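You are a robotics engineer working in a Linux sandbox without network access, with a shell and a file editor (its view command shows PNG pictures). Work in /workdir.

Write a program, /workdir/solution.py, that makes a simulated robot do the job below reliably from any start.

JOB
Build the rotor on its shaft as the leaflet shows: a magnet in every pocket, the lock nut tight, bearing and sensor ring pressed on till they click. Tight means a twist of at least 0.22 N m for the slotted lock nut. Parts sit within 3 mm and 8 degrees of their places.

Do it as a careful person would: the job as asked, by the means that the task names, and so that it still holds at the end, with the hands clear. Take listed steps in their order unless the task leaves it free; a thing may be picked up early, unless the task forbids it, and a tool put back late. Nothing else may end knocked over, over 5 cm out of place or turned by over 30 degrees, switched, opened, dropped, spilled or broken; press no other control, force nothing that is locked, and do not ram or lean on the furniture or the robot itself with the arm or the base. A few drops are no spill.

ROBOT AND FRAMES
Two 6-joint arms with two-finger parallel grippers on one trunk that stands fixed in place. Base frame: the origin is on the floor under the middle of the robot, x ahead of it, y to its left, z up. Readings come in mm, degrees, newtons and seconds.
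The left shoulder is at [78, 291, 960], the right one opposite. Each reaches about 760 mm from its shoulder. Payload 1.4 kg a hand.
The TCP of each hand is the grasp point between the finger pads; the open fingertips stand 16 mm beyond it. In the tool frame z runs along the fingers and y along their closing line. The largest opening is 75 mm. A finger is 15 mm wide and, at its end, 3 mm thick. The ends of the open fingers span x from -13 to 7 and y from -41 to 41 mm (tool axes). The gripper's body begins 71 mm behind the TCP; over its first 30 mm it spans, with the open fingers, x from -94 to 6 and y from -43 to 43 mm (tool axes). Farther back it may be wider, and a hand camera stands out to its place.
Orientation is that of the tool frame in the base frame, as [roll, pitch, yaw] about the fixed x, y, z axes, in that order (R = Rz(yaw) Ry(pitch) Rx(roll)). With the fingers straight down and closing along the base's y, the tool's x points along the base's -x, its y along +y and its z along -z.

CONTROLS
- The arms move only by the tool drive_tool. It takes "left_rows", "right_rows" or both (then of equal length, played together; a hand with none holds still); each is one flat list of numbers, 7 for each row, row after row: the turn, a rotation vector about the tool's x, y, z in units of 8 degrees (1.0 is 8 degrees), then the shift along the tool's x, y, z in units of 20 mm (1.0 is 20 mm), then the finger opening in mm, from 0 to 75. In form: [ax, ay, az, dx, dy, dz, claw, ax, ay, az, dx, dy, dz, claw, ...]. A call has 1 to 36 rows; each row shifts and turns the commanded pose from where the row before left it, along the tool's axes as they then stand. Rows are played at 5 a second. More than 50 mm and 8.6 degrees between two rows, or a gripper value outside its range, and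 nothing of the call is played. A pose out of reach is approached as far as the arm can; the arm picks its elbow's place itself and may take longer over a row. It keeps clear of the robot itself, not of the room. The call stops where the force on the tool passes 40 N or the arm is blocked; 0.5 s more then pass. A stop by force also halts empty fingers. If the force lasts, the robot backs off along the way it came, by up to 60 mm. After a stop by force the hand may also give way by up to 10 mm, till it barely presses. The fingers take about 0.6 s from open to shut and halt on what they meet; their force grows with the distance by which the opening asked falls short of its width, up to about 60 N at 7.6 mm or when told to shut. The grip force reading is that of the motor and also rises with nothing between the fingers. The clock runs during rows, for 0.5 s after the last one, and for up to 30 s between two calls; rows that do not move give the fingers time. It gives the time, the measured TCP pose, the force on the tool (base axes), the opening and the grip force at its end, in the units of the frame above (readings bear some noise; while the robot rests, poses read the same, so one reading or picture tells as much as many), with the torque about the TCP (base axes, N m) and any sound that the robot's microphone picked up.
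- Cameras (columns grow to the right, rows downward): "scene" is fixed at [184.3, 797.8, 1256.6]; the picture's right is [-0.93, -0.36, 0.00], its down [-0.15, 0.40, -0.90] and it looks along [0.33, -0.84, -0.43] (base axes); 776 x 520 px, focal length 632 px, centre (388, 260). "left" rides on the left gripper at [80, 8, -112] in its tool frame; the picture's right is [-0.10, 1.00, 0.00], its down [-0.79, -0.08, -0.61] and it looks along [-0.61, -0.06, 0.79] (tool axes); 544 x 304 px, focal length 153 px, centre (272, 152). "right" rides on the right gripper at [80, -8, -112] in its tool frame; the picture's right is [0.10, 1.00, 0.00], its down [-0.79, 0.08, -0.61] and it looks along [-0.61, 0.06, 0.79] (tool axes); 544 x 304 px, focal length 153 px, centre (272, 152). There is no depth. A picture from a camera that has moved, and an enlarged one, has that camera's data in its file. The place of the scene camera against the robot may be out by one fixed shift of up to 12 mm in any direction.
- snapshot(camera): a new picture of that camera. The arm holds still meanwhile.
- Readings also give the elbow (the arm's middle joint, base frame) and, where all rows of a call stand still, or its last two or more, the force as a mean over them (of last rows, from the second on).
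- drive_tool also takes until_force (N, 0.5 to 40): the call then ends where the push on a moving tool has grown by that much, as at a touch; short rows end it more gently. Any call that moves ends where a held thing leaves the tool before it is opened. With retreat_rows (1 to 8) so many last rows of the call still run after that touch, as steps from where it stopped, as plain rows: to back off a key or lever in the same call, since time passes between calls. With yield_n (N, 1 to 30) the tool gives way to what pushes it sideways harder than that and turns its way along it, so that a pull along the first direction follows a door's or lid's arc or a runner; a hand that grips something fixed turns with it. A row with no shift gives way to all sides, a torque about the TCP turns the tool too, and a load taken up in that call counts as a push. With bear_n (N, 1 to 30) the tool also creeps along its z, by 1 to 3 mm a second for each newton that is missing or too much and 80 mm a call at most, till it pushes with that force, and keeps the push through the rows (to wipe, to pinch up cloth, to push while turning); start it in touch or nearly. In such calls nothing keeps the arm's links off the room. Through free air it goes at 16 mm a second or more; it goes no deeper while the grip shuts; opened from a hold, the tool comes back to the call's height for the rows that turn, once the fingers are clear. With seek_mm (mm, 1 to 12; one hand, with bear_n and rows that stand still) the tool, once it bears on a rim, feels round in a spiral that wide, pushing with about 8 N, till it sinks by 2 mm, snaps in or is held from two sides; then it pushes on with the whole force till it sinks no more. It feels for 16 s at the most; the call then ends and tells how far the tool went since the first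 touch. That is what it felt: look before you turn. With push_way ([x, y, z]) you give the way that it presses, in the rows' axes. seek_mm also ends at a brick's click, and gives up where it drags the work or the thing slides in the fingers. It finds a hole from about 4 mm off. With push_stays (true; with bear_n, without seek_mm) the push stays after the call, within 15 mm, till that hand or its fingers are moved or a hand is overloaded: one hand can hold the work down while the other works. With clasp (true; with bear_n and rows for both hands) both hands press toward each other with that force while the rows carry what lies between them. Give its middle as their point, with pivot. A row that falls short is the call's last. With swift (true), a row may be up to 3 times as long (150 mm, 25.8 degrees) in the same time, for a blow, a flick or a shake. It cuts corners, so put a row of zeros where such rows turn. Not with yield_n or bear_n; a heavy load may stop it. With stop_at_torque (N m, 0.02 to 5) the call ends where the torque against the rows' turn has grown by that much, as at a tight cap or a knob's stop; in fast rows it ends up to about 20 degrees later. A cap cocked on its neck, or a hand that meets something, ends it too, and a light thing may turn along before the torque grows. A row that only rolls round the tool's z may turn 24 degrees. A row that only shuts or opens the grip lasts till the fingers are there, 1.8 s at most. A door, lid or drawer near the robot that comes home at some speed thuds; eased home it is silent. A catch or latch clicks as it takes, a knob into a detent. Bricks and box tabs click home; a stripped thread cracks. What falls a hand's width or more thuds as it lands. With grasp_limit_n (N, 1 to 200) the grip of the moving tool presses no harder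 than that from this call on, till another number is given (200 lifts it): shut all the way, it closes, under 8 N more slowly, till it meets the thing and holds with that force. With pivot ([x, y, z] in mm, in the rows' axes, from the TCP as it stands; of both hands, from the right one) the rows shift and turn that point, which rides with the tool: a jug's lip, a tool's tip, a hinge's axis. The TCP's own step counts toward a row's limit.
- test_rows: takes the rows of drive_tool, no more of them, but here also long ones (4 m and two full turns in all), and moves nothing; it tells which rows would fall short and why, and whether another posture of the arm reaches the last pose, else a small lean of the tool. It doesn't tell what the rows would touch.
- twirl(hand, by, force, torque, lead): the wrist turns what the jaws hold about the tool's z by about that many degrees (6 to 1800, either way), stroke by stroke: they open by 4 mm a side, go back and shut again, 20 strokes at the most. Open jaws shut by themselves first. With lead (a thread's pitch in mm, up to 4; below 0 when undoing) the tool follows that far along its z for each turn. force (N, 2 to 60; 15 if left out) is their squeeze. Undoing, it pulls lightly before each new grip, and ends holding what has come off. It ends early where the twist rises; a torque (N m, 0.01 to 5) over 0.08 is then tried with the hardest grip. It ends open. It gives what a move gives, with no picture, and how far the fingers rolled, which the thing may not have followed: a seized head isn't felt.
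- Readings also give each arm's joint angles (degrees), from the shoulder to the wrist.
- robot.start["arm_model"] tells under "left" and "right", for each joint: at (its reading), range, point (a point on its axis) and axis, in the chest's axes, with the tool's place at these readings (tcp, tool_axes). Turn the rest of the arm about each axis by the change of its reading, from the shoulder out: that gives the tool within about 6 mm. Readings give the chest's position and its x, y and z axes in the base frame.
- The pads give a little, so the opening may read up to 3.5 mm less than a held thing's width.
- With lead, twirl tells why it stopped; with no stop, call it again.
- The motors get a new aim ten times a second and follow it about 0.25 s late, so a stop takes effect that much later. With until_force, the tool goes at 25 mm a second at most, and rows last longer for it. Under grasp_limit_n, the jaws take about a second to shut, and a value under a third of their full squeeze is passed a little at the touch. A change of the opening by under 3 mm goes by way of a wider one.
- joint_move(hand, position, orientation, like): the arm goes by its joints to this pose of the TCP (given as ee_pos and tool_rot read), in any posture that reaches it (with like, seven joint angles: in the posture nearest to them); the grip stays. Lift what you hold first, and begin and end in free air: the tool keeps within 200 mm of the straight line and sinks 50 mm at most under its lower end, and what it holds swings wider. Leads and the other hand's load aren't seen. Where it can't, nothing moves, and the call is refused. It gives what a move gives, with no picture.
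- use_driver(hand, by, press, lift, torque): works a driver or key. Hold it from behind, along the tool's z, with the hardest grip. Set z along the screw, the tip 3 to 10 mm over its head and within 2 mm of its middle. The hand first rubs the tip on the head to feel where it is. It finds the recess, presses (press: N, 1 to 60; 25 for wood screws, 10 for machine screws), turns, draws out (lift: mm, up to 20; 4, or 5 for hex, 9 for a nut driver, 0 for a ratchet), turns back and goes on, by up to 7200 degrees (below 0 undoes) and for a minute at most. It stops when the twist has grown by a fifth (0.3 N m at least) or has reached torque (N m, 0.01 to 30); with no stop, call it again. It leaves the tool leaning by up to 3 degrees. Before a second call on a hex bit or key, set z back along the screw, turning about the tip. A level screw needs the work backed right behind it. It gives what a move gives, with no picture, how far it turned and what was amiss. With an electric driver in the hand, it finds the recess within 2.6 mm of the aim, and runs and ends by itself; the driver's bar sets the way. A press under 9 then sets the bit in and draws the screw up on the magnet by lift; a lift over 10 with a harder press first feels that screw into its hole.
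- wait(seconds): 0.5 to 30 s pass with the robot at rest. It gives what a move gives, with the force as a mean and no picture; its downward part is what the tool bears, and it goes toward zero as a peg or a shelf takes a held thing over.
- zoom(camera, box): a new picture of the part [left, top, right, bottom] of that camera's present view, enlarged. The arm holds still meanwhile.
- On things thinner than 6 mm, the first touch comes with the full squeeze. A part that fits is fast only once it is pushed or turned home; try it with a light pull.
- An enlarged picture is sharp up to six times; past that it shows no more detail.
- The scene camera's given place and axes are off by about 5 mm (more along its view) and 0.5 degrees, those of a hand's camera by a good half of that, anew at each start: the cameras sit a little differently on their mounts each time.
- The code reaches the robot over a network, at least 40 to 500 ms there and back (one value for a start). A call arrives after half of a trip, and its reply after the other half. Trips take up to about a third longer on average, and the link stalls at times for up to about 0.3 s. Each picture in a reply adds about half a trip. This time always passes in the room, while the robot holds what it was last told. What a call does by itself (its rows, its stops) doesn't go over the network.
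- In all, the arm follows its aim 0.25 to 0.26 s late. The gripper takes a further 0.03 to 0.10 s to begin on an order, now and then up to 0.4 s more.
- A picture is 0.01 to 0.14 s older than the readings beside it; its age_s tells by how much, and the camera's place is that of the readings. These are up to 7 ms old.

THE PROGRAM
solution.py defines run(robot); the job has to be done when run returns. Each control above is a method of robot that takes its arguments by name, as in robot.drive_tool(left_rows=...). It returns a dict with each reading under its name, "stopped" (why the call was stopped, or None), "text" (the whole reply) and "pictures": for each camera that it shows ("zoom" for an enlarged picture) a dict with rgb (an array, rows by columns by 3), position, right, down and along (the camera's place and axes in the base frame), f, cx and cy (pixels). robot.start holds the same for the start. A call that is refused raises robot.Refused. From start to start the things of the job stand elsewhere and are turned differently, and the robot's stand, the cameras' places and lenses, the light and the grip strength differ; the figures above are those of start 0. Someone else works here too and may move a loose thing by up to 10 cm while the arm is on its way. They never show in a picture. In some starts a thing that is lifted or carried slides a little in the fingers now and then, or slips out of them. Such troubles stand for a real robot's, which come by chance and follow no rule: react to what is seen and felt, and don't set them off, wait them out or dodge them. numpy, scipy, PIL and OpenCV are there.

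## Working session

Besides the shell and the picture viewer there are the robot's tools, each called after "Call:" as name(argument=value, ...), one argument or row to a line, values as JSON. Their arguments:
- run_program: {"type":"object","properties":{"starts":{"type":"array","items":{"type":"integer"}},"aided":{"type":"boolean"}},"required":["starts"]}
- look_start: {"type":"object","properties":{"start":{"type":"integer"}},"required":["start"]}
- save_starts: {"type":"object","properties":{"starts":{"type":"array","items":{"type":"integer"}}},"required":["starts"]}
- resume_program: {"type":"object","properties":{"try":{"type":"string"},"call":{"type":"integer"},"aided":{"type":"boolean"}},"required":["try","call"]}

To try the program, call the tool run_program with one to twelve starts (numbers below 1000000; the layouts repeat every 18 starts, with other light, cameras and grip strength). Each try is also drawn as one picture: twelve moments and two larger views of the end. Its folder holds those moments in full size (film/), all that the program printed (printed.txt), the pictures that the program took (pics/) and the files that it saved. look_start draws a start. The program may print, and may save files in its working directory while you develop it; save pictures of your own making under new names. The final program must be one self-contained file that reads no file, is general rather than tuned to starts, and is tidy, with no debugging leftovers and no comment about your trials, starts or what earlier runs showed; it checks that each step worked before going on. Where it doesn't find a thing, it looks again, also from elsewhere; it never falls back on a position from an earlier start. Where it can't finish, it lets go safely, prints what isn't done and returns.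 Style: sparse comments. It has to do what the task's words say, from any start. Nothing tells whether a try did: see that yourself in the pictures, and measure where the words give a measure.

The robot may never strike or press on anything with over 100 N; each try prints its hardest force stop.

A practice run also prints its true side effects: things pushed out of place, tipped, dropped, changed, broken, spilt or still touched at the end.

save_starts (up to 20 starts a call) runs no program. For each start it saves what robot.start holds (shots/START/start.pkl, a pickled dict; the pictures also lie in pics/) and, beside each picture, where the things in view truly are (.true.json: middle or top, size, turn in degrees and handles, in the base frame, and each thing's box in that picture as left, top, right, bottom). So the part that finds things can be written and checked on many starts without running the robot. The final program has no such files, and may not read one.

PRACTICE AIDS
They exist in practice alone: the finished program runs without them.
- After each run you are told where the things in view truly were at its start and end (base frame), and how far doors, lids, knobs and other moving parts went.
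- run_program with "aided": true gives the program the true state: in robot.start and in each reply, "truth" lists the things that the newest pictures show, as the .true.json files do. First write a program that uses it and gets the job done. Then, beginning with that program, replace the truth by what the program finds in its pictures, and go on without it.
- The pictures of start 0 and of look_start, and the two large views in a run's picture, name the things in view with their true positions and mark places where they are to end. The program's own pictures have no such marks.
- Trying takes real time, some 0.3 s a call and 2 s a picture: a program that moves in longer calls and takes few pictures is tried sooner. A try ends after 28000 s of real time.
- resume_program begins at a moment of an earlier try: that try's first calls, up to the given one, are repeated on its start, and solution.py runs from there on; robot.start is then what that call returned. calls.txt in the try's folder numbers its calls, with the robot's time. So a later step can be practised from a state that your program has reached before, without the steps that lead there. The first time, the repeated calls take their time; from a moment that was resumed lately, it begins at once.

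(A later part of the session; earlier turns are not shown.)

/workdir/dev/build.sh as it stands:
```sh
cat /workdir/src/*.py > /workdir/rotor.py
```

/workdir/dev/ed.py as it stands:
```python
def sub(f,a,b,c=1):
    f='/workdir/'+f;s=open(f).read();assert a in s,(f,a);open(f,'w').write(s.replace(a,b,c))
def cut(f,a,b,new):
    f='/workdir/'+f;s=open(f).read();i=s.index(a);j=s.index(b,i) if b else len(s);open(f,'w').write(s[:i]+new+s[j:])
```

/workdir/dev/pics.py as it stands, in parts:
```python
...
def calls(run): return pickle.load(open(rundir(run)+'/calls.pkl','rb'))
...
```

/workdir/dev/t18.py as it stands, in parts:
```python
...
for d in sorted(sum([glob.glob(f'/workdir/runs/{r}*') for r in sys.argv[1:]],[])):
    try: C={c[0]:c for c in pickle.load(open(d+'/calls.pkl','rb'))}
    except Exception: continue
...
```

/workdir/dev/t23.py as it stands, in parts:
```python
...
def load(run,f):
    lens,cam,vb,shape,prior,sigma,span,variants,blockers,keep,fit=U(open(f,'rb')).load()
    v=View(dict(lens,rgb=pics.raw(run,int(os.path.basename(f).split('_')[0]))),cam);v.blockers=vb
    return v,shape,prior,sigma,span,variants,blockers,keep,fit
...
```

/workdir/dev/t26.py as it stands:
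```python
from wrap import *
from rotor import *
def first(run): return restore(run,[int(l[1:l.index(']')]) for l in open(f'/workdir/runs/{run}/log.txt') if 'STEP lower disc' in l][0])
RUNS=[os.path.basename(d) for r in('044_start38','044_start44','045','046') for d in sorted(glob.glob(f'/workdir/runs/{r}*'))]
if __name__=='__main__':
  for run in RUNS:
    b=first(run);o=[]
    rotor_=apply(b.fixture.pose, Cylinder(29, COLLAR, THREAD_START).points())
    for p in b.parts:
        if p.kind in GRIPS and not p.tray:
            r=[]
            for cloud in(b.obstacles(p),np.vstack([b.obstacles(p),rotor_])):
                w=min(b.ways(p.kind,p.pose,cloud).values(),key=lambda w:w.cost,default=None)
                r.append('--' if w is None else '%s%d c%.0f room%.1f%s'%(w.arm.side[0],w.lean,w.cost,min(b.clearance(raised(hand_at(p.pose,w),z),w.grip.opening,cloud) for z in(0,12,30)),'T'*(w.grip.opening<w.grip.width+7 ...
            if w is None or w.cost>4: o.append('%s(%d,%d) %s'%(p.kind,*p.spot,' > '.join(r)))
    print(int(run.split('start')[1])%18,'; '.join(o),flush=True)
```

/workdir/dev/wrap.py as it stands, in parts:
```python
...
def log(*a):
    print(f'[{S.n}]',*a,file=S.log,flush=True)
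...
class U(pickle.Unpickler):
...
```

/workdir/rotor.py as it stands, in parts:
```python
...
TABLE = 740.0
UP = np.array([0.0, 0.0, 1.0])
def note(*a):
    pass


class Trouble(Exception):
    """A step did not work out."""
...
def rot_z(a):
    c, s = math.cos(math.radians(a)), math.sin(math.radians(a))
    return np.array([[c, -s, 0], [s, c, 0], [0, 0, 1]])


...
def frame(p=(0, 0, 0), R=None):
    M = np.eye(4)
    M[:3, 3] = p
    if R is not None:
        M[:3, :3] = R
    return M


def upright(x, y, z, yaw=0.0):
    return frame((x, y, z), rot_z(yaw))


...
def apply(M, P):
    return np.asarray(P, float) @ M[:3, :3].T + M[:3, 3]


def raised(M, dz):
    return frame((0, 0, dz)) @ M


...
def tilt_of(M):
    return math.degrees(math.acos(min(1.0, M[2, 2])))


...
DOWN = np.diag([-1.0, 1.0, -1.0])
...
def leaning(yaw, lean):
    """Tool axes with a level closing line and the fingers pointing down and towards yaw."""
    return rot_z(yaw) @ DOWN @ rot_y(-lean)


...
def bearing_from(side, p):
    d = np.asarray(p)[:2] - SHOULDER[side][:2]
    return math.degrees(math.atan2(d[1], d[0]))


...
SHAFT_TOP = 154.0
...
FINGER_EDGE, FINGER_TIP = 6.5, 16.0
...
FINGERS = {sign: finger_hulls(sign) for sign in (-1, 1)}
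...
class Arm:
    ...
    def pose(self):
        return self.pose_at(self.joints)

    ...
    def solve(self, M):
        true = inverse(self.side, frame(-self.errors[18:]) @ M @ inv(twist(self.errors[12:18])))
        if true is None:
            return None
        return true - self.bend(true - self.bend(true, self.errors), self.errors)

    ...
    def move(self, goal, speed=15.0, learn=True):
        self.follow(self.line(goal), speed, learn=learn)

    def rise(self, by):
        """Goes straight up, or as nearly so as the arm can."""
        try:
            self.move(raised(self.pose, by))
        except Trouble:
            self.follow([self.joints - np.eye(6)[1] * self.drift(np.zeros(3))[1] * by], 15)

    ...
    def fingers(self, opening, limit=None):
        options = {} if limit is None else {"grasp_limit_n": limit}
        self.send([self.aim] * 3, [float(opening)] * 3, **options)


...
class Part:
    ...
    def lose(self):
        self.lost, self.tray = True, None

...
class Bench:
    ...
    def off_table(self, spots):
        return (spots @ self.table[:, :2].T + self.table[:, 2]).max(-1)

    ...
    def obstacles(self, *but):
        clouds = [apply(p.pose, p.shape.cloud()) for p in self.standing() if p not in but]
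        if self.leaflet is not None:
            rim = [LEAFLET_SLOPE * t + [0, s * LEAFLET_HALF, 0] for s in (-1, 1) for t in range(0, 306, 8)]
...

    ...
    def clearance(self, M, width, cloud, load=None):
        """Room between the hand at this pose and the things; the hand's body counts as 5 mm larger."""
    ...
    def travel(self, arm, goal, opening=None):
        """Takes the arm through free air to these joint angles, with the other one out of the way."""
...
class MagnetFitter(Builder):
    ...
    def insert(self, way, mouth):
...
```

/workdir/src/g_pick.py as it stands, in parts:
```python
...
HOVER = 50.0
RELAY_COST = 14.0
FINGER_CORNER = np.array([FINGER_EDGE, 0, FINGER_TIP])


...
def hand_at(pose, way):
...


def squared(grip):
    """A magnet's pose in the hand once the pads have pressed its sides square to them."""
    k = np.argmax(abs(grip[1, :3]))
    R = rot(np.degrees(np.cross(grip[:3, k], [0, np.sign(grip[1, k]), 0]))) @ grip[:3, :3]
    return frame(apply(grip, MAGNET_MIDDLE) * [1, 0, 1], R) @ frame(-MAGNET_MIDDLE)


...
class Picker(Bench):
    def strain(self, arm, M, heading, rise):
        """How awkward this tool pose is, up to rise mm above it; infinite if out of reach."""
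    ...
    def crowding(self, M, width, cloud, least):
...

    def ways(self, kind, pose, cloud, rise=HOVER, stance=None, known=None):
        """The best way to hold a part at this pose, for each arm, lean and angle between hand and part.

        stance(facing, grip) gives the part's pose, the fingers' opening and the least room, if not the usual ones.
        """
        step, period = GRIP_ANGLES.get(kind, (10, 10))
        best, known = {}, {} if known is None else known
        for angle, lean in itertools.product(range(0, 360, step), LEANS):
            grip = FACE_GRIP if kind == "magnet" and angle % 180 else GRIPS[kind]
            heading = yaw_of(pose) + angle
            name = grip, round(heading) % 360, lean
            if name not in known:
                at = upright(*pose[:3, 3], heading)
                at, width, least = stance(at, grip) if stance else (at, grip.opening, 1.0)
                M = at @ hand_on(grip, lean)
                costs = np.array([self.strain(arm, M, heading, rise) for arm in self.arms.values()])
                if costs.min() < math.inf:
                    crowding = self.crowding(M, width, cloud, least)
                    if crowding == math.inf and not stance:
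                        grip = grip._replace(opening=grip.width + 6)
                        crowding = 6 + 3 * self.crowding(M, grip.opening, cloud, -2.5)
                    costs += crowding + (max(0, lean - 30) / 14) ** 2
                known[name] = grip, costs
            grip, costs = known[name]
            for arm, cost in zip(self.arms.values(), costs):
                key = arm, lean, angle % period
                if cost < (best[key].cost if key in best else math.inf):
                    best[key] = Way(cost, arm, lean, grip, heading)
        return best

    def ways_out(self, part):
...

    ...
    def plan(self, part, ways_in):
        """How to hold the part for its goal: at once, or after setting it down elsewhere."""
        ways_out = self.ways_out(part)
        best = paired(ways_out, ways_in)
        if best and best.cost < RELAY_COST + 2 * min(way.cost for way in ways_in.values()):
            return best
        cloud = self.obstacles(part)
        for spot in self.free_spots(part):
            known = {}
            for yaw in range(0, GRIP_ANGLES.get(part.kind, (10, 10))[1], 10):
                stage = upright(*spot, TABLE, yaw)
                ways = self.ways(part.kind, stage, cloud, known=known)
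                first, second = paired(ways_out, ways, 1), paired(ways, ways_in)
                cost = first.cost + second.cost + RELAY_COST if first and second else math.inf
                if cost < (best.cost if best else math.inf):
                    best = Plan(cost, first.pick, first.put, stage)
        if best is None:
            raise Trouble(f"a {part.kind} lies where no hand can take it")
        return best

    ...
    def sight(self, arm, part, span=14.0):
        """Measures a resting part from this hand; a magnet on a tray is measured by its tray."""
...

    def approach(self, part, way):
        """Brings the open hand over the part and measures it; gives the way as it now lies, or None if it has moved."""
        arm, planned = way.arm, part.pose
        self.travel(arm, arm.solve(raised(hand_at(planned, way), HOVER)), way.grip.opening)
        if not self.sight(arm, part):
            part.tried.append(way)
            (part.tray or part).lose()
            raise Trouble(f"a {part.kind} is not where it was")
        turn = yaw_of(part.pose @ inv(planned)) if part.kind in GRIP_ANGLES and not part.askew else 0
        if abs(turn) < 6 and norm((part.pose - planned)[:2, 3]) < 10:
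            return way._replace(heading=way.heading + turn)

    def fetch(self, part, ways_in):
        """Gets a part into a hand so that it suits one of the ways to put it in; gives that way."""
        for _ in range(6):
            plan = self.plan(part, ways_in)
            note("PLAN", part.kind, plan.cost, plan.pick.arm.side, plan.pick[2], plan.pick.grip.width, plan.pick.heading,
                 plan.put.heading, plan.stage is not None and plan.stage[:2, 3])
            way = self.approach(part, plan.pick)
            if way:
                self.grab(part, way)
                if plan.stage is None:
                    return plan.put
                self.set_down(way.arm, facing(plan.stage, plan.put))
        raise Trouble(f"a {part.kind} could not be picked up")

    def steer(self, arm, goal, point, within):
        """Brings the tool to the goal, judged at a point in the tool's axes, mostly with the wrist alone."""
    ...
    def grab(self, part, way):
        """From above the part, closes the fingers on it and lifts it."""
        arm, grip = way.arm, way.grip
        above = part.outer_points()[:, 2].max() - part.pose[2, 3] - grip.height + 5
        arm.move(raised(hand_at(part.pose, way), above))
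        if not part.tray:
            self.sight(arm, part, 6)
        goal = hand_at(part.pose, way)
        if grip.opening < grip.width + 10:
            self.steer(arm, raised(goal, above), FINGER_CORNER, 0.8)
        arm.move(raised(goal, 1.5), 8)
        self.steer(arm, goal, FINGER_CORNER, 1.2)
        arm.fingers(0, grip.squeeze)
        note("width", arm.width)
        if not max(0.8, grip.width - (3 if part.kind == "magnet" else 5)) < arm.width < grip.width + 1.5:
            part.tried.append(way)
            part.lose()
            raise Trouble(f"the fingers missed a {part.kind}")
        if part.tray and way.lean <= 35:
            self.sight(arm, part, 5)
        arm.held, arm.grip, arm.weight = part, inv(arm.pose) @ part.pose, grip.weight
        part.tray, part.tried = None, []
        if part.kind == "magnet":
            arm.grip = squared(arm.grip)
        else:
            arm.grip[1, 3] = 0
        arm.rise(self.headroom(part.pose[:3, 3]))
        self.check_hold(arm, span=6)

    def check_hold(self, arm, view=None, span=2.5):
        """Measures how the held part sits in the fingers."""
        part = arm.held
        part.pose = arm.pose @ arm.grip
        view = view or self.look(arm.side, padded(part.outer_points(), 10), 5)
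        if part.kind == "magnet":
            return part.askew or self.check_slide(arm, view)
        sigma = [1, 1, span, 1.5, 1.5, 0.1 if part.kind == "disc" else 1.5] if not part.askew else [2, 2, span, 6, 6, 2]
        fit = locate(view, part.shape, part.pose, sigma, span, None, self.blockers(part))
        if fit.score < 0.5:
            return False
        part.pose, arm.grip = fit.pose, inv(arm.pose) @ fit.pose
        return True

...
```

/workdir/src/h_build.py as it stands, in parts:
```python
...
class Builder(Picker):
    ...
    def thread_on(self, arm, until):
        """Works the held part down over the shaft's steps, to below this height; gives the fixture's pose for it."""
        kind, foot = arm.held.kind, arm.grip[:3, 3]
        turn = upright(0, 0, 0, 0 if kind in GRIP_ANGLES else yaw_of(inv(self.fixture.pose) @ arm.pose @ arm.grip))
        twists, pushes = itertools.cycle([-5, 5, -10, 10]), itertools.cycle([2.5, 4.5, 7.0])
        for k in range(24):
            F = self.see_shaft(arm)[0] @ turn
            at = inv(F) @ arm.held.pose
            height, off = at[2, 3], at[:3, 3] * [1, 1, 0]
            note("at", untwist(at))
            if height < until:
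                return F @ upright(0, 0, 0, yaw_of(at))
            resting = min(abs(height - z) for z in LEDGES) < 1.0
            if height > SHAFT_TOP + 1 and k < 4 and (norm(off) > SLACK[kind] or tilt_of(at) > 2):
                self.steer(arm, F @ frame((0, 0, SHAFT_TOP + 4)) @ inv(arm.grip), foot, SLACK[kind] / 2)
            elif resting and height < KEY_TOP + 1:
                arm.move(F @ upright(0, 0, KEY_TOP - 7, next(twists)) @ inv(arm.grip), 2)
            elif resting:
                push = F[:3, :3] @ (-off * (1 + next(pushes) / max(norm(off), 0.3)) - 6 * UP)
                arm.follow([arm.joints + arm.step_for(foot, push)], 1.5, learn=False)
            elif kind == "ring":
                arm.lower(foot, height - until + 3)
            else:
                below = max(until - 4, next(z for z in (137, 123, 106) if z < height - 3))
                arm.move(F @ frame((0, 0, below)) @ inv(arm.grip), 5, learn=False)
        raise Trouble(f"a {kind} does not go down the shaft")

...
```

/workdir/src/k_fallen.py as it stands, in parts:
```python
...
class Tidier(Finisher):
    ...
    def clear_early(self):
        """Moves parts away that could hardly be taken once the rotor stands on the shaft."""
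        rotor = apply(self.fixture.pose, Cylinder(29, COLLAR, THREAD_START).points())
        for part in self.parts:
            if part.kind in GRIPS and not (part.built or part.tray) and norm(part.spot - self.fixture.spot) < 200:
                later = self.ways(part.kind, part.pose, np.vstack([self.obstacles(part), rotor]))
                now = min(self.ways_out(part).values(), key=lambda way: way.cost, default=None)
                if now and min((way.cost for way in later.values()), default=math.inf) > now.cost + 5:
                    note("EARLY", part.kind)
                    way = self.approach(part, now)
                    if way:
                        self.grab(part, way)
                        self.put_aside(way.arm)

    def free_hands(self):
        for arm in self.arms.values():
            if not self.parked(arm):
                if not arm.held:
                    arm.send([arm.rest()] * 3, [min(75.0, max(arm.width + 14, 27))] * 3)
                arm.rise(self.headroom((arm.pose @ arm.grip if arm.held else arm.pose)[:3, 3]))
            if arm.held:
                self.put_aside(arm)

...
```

View /workdir/v/a.png

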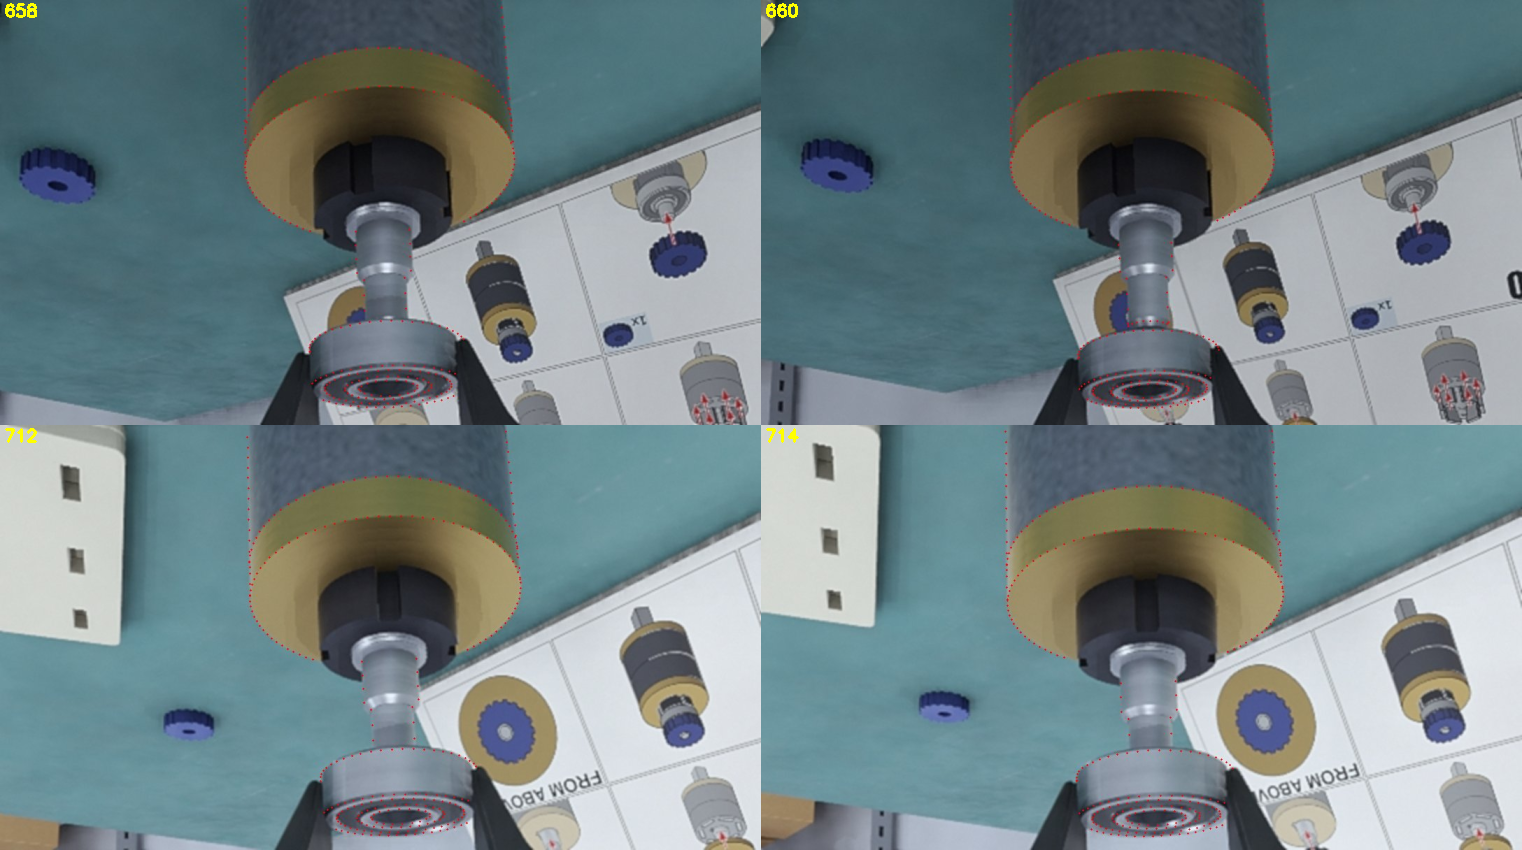

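```bash
cd /workdir/dev && cat > t28.py <<'E'
from t26 import *
E=[]
for run in RUNS[2:]:
    d='/workdir/runs/'+run;n0=[int(l[1:l.index(']')]) for l in open(d+'/log.txt') if 'STEP lower disc' in l][0]
    T={}
    for c in pickle.load(open(d+'/calls.pkl','rb'))[:n0]:
        for t in c[3].get('truth') or []: T[t['name'],tuple(t['centre'])]=t
    P=np.array([t['centre'][:2] for t in T.values() if 'blank' not in t['name']]);b=first(run)
    for f in glob.glob(d+'/fit/*.pkl'):
        if int(os.path.basename(f).split('_')[0])>n0: continue
        lens,cam,vb,shape,prior,sigma,span,variants,blockers,keep,fit=U(open(f,'rb')).load()
        for p in b.parts:
            if p.shape is shape and p.kind!='fixture' and norm(p.pose[:2,3]-fit.pose[:2,3])<.01:
                eye,q=cam[:3,3],fit.pose[:3,3];g=eye+(q-eye)*(TABLE-eye[2])/(q[2]-eye[2]);i=norm(P-q[:2],axis=1).argmin()
                if norm(P[i]-q[:2])<25:E.append((norm(P[i]-q[:2]),norm(P[i]-g[:2])))
E=np.array(E);print(len(E),np.percentile(E,[50,90,100],axis=0).T)
E
python3 t28.py
```

```text
70 [[ 1.37  3.52 11.56]
 [ 1.35  3.72 15.58]]
```

```bash
cd /workdir && awk '/STEP upper disc/{p=1}p' runs/046_start72/log.txt | sed -E 's/ +/ /g' | cut -c1-130 | head -14; python3 - <<'E'
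import glob,collections
D=collections.defaultdict(list)
for f in glob.glob('runs/04[456]*/log.txt'):
    last=None
    for l in open(f):
        if '  fit ' in l: last=l.split()
        if '] width' in l: D[last[2]].append((float(last[3]),int(last[4])))
for k,v in D.items(): print(k,len(v),sorted(v)[:5],min(c for s,c in v))
E
```

```text
[508] STEP upper disc | real 762 sim 922
[508] CHECKPOINT real 762
[508] PLAN disc 5.484432005992283 left 25 58.0 226.98399251898465 50.25314196952765 False
[509] mv l dq [-29.8 33.6 -37.5 19.7 -37.2 -98.5] err [-0. -0.15 -0.12 0.13 -0.16 -0.09] mm [-0.16 -0.63 1.89]
[511] fit disc 0.94 133 [-2.61 -0.75 2.87 0.35 0.38 0.24]
[512] mv l dq [-0.1 3.2 2.5 -5.8 0.2 0.5] err [-0.04 0.03 0.06 -0.01 0.26 -0.11] mm [ 0.24 0.51 -0.72]
[513] fit disc 0.02 133 [-2.69 -6. -0.73 0.07 -0.02 -0.59]
[514] mv l dq [ 0. 0.8 0.6 -1.5 -0.3 0.1] err [-0.04 -0.06 -0.15 -0.02 0.14 0.29] mm [ 0.49 -0.74 1.18]
[515] mv l dq [ 0. 0.3 0. 0. -0. -0.3] err [ 0. -0.17 -0.15 -0.01 0.03 -0.01] mm [ 0.81 -1.16 2.14]
[516] mv l dq [ 0. 0.2 0. 0.1 -0. 0. ] err [ 0. 0.12 0.14 0.07 0. -0.01] mm [-0.71 1.21 -1.64]
[517] mv l dq [ 0. -0.2 0. -0.2 -0. 0. ] err [ 0. -0.07 -0.04 0.2 0. -0.01] mm [-0.19 0.33 0.71]
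[518] width 0.0
[518] TROUBLE the fingers missed a disc | real 777 sim 946
[518] CHECKPOINT real 777
stack 50 [(0.8, 271), (0.85, 291), (0.85, 292), (0.86, 291), (0.86, 291)] 145
disc 54 [(0.02, 133), (0.88, 132), (0.88, 134), (0.89, 131), (0.89, 133)] 118
SLOTTED_TRAY 235 [(0.68, 220), (0.73, 172), (0.76, 224), (0.81, 195), (0.83, 280)] 103
magnet 2 [(0.6, 143), (0.75, 142)] 142
nut 26 [(0.69, 169), (0.74, 155), (0.74, 170), (0.74, 170), (0.75, 170)] 148
bearing 21 [(0.59, 167), (0.62, 168), (0.62, 168), (0.63, 168), (0.63, 169)] 165
ring 18 [(0.61, 149), (0.63, 149), (0.63, 149), (0.64, 149), (0.64, 149)] 149
```

```bash
cd /workdir && python3 - <<'E'
import sys;sys.path.insert(0,'dev')
from ed import *
g='src/g_pick.py'
sub(g,'''FINGER_CORNER = np.array([FINGER_EDGE, 0, FINGER_TIP])
''','''AWKWARD = 8.0
BORES = {"disc": 9.1, "stack": 9.1, "nut": 8.2, "bearing": 6.0, "ring": 4.5}
FINGER_CORNER = np.array([FINGER_EDGE, 0, FINGER_TIP])
SHUT_TIPS = np.vstack([np.linspace(a, b, 30) for s in (-1, 1) for a, b in itertools.combinations(FINGERS[s][0].corners, 2)])
''')
sub(g,'''def squared(grip):''','''def hooked(R, bore):
    """How deep the shut fingertips can sink into a bore, and the tool's pose then, from the bore's mouth."""
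    P = SHUT_TIPS @ R.T
    for depth in (5, 4, 3, 2, 1):
        level = P[:, 2].min() + depth
        sunk = P[P[:, 2] < level, :2]
        middle = (sunk.min(0) + sunk.max(0)) / 2
        if norm(sunk - middle, axis=1).max() < 0.85 * bore:
            break
    return depth, frame(-np.r_[middle, level], R)


def cheapest(ways):
    return min((way.cost for way in ways.values()), default=math.inf)


def squared(grip):''')
sub(g,'crowding = 6 + 3 * self.crowding(M, grip.opening, cloud, -2.5)','crowding = 6 + self.crowding(M, grip.opening, cloud, 0.5)')
sub(g,'2 * min(way.cost for way in ways_in.values())','2 * cheapest(ways_in)')
sub(g,'''    def approach(self, part, way):''','''    def confirm(self, arm, part, span=14.0):
        if not self.sight(arm, part, span):
            (part.tray or part).lose()
            raise Trouble(f"a {part.kind} is not where it was")

    def hooks(self, part, cloud):
        """The best ways to sink shut fingertips into a part's bore, as cost, arm, heading and the tool's pose."""
        mouth, options = apply(part.pose, UP * part.shape.height), []
        for aside, lean, roll in itertools.product(range(-60, 61, 15), range(20, 61, 5), range(-60, 61, 30)):
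            depth, M = hooked(leaning(0, lean) @ rot_z(roll), BORES[part.kind])
            for arm in self.arms.values():
                heading = bearing_from(arm.side, mouth) + aside
                hook = upright(*mouth, heading) @ M
                cost = self.strain(arm, hook, heading, HOVER)
                if cost < math.inf:
                    cost += self.crowding(hook, 0, cloud, 1) + (5 - depth) ** 2 + abs(roll) / 30 + lean / 30
                    options.append((cost, arm, heading, hook))
        return sorted(options, key=lambda o: o[0])[:12]

    def plan_drag(self, part):
        """The best short drag along the table: the cost of taking the part after it, the arm, its pose and the shift."""
        cloud = self.obstacles(part)
        hooks, tree = self.hooks(part, cloud), cKDTree(cloud[:, :2])
        options = [(math.inf, math.inf, None, None, None)]
        for reach, angle in itertools.product((25, 50), range(0, 360, 30)):
            shifts = np.outer(np.linspace(0, reach, 5), rot_z(angle)[:, 0])
            room = tree.query(part.spot + shifts[:, :2])[0] - part.shape.radius
            if room[1:].min() < min(room[0], 3) or self.off_table(part.spot + shifts[-1, :2]) > -45:
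                continue
            cost, arm, hook = min(((cost + sum(self.strain(arm, frame(d) @ hook, heading, 35) +
                                               self.crowding(frame(d) @ hook, 0, cloud, 1) for d in shifts[2::2]), arm, hook)
                                   for cost, arm, heading, hook in hooks), key=lambda o: o[0], default=(math.inf, None, None))
            if cost < math.inf:
                after = max(cheapest(self.ways(part.kind, frame(d) @ part.pose, cloud)) for d in shifts[3:])
                options.append((after + cost / 3 + reach / 50, after, arm, hook, shifts[-1]))
        return min(options, key=lambda o: o[0])[1:]

    def drag_clear(self, part):
        """Draws a part that is hard to take to a better place, with the shut fingertips in its bore."""
        if part.kind not in BORES or part.pose[2, 3] > TABLE + 6 or cheapest(self.ways_out(part)) < AWKWARD:
            return
        cost, arm, hook, shift = self.plan_drag(part)
        note("DRAG", part.kind, cost, arm and (arm.side, shift, arm.solve(hook)))
        if cost >= cheapest(self.ways_out(part)) - 3:
            return
        planned = part.pose[:3, 3]
        self.travel(arm, arm.solve(raised(hook, HOVER)), 0)
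        self.confirm(arm, part)
        if norm((part.pose[:3, 3] - planned)[:2]) < 12:
            arm.move(raised(frame(part.pose[:3, 3] - planned) @ hook, 14))
            self.confirm(arm, part, 6)
            hook = frame(part.pose[:3, 3] - planned) @ hook
            self.steer(arm, raised(hook, 8), FINGER_CORNER, 1.0)
            arm.move(raised(hook, -1), 4)
            arm.move(frame(shift - UP) @ hook, 6)
            part.pose = frame(shift) @ part.pose
            arm.rise(35)
            self.confirm(arm, part)

    def approach(self, part, way):''')
sub(g,'''        if not self.sight(arm, part):
            part.tried.append(way)
            (part.tray or part).lose()
            raise Trouble(f"a {part.kind} is not where it was")
        turn =''','''        part.tried.append(way)
        self.confirm(arm, part)
        part.tried.pop()
        turn =''')
sub(g,'''        for _ in range(6):
            plan = self.plan(part, ways_in)''','''        for _ in range(6):
            self.drag_clear(part)
            plan = self.plan(part, ways_in)''')
sub(g,'''        arm.move(raised(hand_at(part.pose, way), above))
        if not part.tray:
            self.sight(arm, part, 6)
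''','''        part.tried.append(way)
        arm.move(raised(hand_at(part.pose, way), above))
        if not part.tray:
            (self.sight if part.kind == "magnet" else self.confirm)(arm, part, 6)
''')
sub(g,'''        arm.fingers(0, grip.squeeze)
''','''        if (arm.pose - goal)[2, 3] > 4:
            arm.rise(30)
            part.lose()
            raise Trouble(f"the fingers are held up over a {part.kind}")
        arm.fingers(0, grip.squeeze)
''')
sub(g,'''grip.width + 1.5:
            part.tried.append(way)
''','''grip.width + 1.5:
''')
sub(g,'''        sigma = [1, 1, span, 1.5, 1.5, 0.1 if part.kind == "disc" else 1.5] if not part.askew else [2, 2, span, 6, 6, 2]
''','''        across = 0.1 if part.kind == "bearing" else 1.0  # its gleaming rims tell little of its distance
        sigma = [across, across, span, 1.5, 1.5, 0.1 if part.kind == "disc" else 1.5] if not part.askew else [2, 2, span, 6, 6, 2]
''')
k='src/k_fallen.py'
sub(k,'''                if not arm.held:
                    arm.send''','''                if not arm.held and arm.width > 0.8:
                    arm.send''')
sub(k,'''                later = self.ways(part.kind, part.pose, np.vstack([self.obstacles(part), rotor]))
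''','''                self.drag_clear(part)
                later = self.ways(part.kind, part.pose, np.vstack([self.obstacles(part), rotor]))
''')
sub(k,'min((way.cost for way in later.values()), default=math.inf) > now.cost','cheapest(later) > now.cost')
sub('src/h_build.py','''            resting = min(''','''            if height > SHAFT_TOP - 1 and k > 8:
                break
            resting = min(''')
sub('dev/ev.sh','HOLD|','HOLD|DRAG|')
E
sh dev/build.sh; cd dev; cat > t27.py <<'E'
from t26 import *
for run in('046_start70','046_start0','044_start38'):
    b=first(run)
    for p in b.parts:
        if p.kind in BORES and cheapest(b.ways_out(p))>=AWKWARD:
            t=time.time();c,arm,hook,shift=b.plan_drag(p);print(run,p.kind,p.spot,'%.1f'%cheapest(b.ways_out(p)),'->',c,arm.side,shift,arm.solve(hook),tilt_of(hook@frame(R=DOWN)),'depth',p.pose[2,3]+p.shape.height-apply(hook,SHUT_TIPS)[:,2].min(),'room',b.clearance(hook,0,b.obstacles(p)),'%.0fs'%(time.time()-t))
E
python3 t27.py
```

```text
046_start70 disc [612.1   18.95] inf -> 0.5114030485922721 left [21.65 12.5   0.  ] [-22.54  63.05  68.87   2.53 -12.79  17.02] 45.0 depth 5.0 room 6.1842590139939375 16s
046_start0 nut [739.03 -77.34] inf -> 2.4801727726039178 right [-43.3 -25.    0. ] [ 17.79  78.48  50.91  -9.36 -12.14 -67.78] 59.99999999999999 depth 3.0 room 7.599455543377189 3sTraceback (most recent call last):
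  File "/workdir/dev/t27.py", line 6, in <module>
    t=time.time();c,arm,hook,shift=b.plan_drag(p);print(run,p.kind,p.spot,'%.1f'%cheapest(b.ways_out(p)),'->',c,arm.side,shift,arm.solve(hook),tilt_of(hook@frame(R=DOWN)),'depth',p.pose[2,3]+p.shape.height-apply(hook,SHUT_TIPS)[:,2].min(),'room',b.clearance(hook,0,b.obstacles(p)),'%.0fs'%(time.time()-t))
                                   ~~~~~~~~~~~^^^
  File "/workdir/rotor.py", line 1522, in plan_drag
    if room[1:].min() < min(room[0], 3) or self.off_table(part.spot + shifts[-1, :2]) > -45:
                                           ~~~~~~~~~~~~~~^^^^^^^^^^^^^^^^^^^^^^^^^^^^
  File "/workdir/rotor.py", line 1012, in off_table
    return (spots @ self.table[:, :2].T + self.table[:, 2]).max(-1)
                    ^^^^^^^^^^
AttributeError: 'Job' object has no attribute 'table'
```

```bash
cd /workdir && cp dev/full.py solution.py
```

```text
(no output)
```

Call:
run_program(
  starts=[88,90,92,85],
  aided=true,
)

```text
start 88: the program ran to its end; ended at 1383 s after 741 calls; force stops 0; side effects: none; picture: runs/047_start88/film.png
truly, at the start (base frame, mm): balance disc middle [358.0, 327.0, 744.0], turned 38.0 degrees; lamination stack middle [366.0, 23.0, 753.0], turned 127.0 degrees; magnet blank middle [519.0, 271.0, 756.0], turned 29.0 degrees; magnet blank middle [542.0, 229.0, 756.0], turned 29.0 degrees; magnet blank middle [565.0, 187.0, 756.0], turned 29.0 degrees; magnet blank middle [561.0, 294.0, 756.0], turned 29.0 degrees; magnet blank middle [584.0, 252.0, 756.0], turned 29.0 degrees; magnet blank middle [607.0, 210.0, 756.0], turned 29.0 degrees; lamination stack middle [672.0, -422.0, 753.0], turned -87.0 degrees; magnet blank middle [433.0, -119.0, 756.0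], turned -7.0 degrees; magnet blank middle [428.0, -167.0, 756.0], turned -7.0 degrees; magnet blank middle [422.0, -215.0, 756.0], turned -7.0 degrees; magnet blank middle [481.0, -125.0, 756.0], turned -7.0 degrees; magnet blank middle [475.0, -173.0, 756.0], turned -7.0 degrees; magnet blank middle [470.0, -221.0, 756.0], turned -7.0 degrees; balance disc middle [613.0, 19.0, 744.0], turned -117.0 degrees
truly, at the end (base frame, mm): balance disc middle [530.0, 0.0, 855.0], turned -94.0 degrees; lamination stack middle [530.0, 0.0, 838.0], turned -90.0 degrees; magnet blank middle [520.0, 18.0, 839.0], turned -61.0 degrees; magnet blank middle [541.0, 18.0, 839.0], turned 60.0 degrees; magnet blank middle [519.0, -19.0, 839.0], turned 60.0 degrees; magnet blank middle [552.0, -1.0, 813.0], turned -1.0 degrees; magnet blank middle [541.0, -19.0, 813.0], turned -61.0 degrees; magnet blank middle [520.0, 18.0, 813.0], turned -61.0 degrees; lamination stack middle [530.0, 0.0, 812.0], turned -91.0 degrees; balance disc middle [530.0, 0.0, 795.0], turned -90.0 degrees; slotted lock nut middle [530.0, 0.0, 864.0], turned -79.0 degrees; rotor bearing middle [530.0, 0.0, 877.0], turned 125.0 degrees; sensor ring middle [530.0, 0.0, 889.0], turned -115.0 degrees; magnet holder middle [451.0, -172.0, 746.0], turned -97.0 degrees; rotor shaft middle [530.0, 0.0, 824.0], turned -90.0 degrees
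[] 0 troubles
calls 741 real 1617 in calls 1495

start 90: the program ran to its end; ended at 1452 s after 798 calls; force stops 0; side effects: none; picture: runs/047_start90/film.png
truly, at the start (base frame, mm): balance disc middle [587.0, 90.0, 744.0], turned -92.0 degrees; lamination stack middle [512.0, 292.0, 753.0], turned 83.0 degrees; magnet blank middle [313.0, 284.0, 756.0], turned -18.0 degrees; magnet blank middle [299.0, 238.0, 756.0], turned -18.0 degrees; magnet blank middle [284.0, 192.0, 756.0], turned -18.0 degrees; magnet blank middle [359.0, 269.0, 756.0], turned -18.0 degrees; magnet blank middle [344.0, 224.0, 756.0], turned -18.0 degrees; magnet blank middle [330.0, 178.0, 756.0], turned -18.0 degrees; lamination stack middle [427.0, -228.0, 753.0], turned -92.0 degrees; magnet blank middle [412.0, -28.0, 756.0], turned 7.0 degrees; magnet blank middle [418.0, -75.0, 756.0], turned 7.0 degrees; magnet blank middle [424.0, -123.0, 756.0], turned 7.0 degrees; magnet blank middle [460.0, -22.0, 756.0], turned 7.0 degrees; magnet blank middle [465.0, -69.0, 756.0], turned 7.0 degrees; magnet blank middle [471.0, -117.0, 756.0], turned 7.0 degrees; balance disc middle [301.0, -160.0, 744.0], turned 87.0 degrees
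truly, at the end (base frame, mm): balance disc middle [480.0, 100.0, 795.0], turned -93.0 degrees; lamination stack middle [480.0, 100.0, 838.0], turned -93.0 degrees; magnet blank middle [492.0, 118.0, 813.0], turned 57.0 degrees; magnet blank middle [470.0, 119.0, 813.0], turned -64.0 degrees; magnet blank middle [468.0, 82.0, 813.0], turned -124.0 degrees; magnet blank middle [490.0, 81.0, 839.0], turned -63.0 degrees; magnet blank middle [459.0, 101.0, 839.0], turned -3.0 degrees; magnet blank middle [501.0, 99.0, 839.0], turned -3.0 degrees; lamination stack middle [480.0, 100.0, 812.0], turned -94.0 degrees; balance disc middle [480.0, 100.0, 855.0], turned -87.0 degrees; slotted lock nut middle [480.0, 100.0, 864.0], turned 90.0 degrees; rotor bearing middle [480.0, 100.0, 877.0], turned -141.0 degrees; sensor ring middle [480.0, 100.0, 889.0], turned 143.0 degrees; magnet holder middle [443.0, -70.0, 746.0], turned -83.0 degrees; rotor shaft middle [480.0, 100.0, 824.0], turned -91.0 degrees; magnet holder middle [323.0, 230.0, 746.0], turned -107.0 degrees
[] 1 troubles
calls 798 real 1860 in calls 1700

start 92: the program ran to its end; ended at 1125 s after 632 calls; force stops 0; side effects: none; picture: runs/047_start92/film.png
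truly, at the start (base frame, mm): balance disc middle [505.0, 477.0, 744.0], turned -70.0 degrees; lamination stack middle [545.0, 281.0, 753.0], turned -167.0 degrees; magnet blank middle [409.0, 348.0, 756.0], turned -8.0 degrees; magnet blank middle [402.0, 301.0, 756.0], turned -8.0 degrees; magnet blank middle [395.0, 253.0, 756.0], turned -8.0 degrees; magnet blank middle [456.0, 342.0, 756.0], turned -8.0 degrees; magnet blank middle [449.0, 294.0, 756.0], turned -8.0 degrees; magnet blank middle [443.0, 247.0, 756.0], turned -8.0 degrees; lamination stack middle [392.0, 134.0, 753.0], turned 71.0 degrees; magnet blank middle [420.0, -72.0, 756.0], turned 5.0 degrees; magnet blank middle [424.0, -119.0, 756.0], turned 5.0 degrees; magnet blank middle [428.0, -167.0, 756.0], turned 5.0 degrees; magnet blank middle [468.0, -67.0, 756.0], turned 5.0 degrees; magnet blank middle [472.0, -115.0, 756.0], turned 5.0 degrees; magnet blank middle [476.0, -163.0, 756.0], turned 5.0 degrees; balance disc middle [580.0, -76.0, 744.0], turned -178.0 degrees
truly, at the end (base frame, mm): balance disc middle [530.0, 100.0, 795.0], turned -92.0 degrees; lamination stack middle [530.0, 100.0, 812.0], turned -91.0 degrees; magnet blank middle [395.0, 253.0, 756.0], turned -8.0 degrees; magnet blank middle [449.0, 294.0, 756.0], turned -8.0 degrees; lamination stack middle [322.0, 143.0, 753.0], turned 80.0 degrees; magnet blank middle [421.0, -72.0, 756.0], turned 6.0 degrees; magnet blank middle [425.0, -120.0, 756.0], turned 6.0 degrees; magnet blank middle [468.0, -67.0, 756.0], turned 6.0 degrees; magnet blank middle [473.0, -115.0, 756.0], turned 6.0 degrees; balance disc middle [580.0, -76.0, 744.0], turned -178.0 degrees; slotted lock nut middle [748.0, -154.0, 745.0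], turned 20.0 degrees; rotor bearing middle [325.0, 252.0, 745.0], turned -152.0 degrees; sensor ring middle [333.0, -196.0, 745.0], turned 43.0 degrees; magnet holder middle [449.0, -118.0, 746.0], turned -84.0 degrees; rotor shaft middle [530.0, 100.0, 824.0], turned -90.0 degrees; magnet holder middle [426.0, 298.0, 746.0], turned -98.0 degrees
Stopped: a stack was not found again
['upper stack', '6 upper magnets'] 1 troubles
calls 632 real 996 in calls 810

start 85: the program ran to its end; ended at 1386 s after 701 calls; force stops 0; side effects: none; picture: runs/047_start85/film.png
truly, at the start (base frame, mm): balance disc middle [357.0, 338.0, 744.0], turned 77.0 degrees; lamination stack middle [664.0, 131.0, 753.0], turned 20.0 degrees; magnet blank middle [490.0, 253.0, 756.0], turned 29.0 degrees; magnet blank middle [513.0, 211.0, 756.0], turned 29.0 degrees; magnet blank middle [536.0, 169.0, 756.0], turned 29.0 degrees; magnet blank middle [532.0, 276.0, 756.0], turned 29.0 degrees; magnet blank middle [555.0, 234.0, 756.0], turned 29.0 degrees; magnet blank middle [578.0, 192.0, 756.0], turned 29.0 degrees; lamination stack middle [394.0, -30.0, 753.0], turned -39.0 degrees; magnet blank middle [454.0, -177.0, 756.0], turned 5.0 degrees; magnet blank middle [458.0, -225.0, 756.0], turned 5.0 degrees; magnet blank middle [462.0, -273.0, 756.0], turned 5.0 degrees; magnet blank middle [501.0, -173.0, 756.0], turned 5.0 degrees; magnet blank middle [506.0, -221.0, 756.0], turned 5.0 degrees; magnet blank middle [510.0, -268.0, 756.0], turned 5.0 degrees; balance disc middle [533.0, -396.0, 744.0], turned -6.0 degrees
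truly, at the end (base frame, mm): balance disc middle [530.0, 0.0, 795.0], turned -90.0 degrees; lamination stack middle [530.0, 0.0, 838.0], turned -91.0 degrees; magnet blank middle [520.0, 19.0, 839.0], turned -61.0 degrees; magnet blank middle [541.0, 18.0, 839.0], turned 59.0 degrees; magnet blank middle [552.0, 0.0, 839.0], turned -1.0 degrees; lamination stack middle [530.0, 0.0, 812.0], turned -91.0 degrees; magnet blank middle [509.0, 0.0, 839.0], turned -1.0 degrees; balance disc middle [530.0, 0.0, 855.0], turned -89.0 degrees; slotted lock nut middle [530.0, 0.0, 864.0], turned 86.0 degrees; rotor bearing middle [530.0, 0.0, 877.0], turned -34.0 degrees; sensor ring middle [530.0, 0.0, 889.0], turned -68.0 degrees; rotor shaft middle [530.0, 0.0, 824.0], turned -91.0 degrees; magnet holder middle [481.0, -223.0, 746.0], turned -86.0 degrees
[] 0 troubles
calls 701 real 1592 in calls 1480
```

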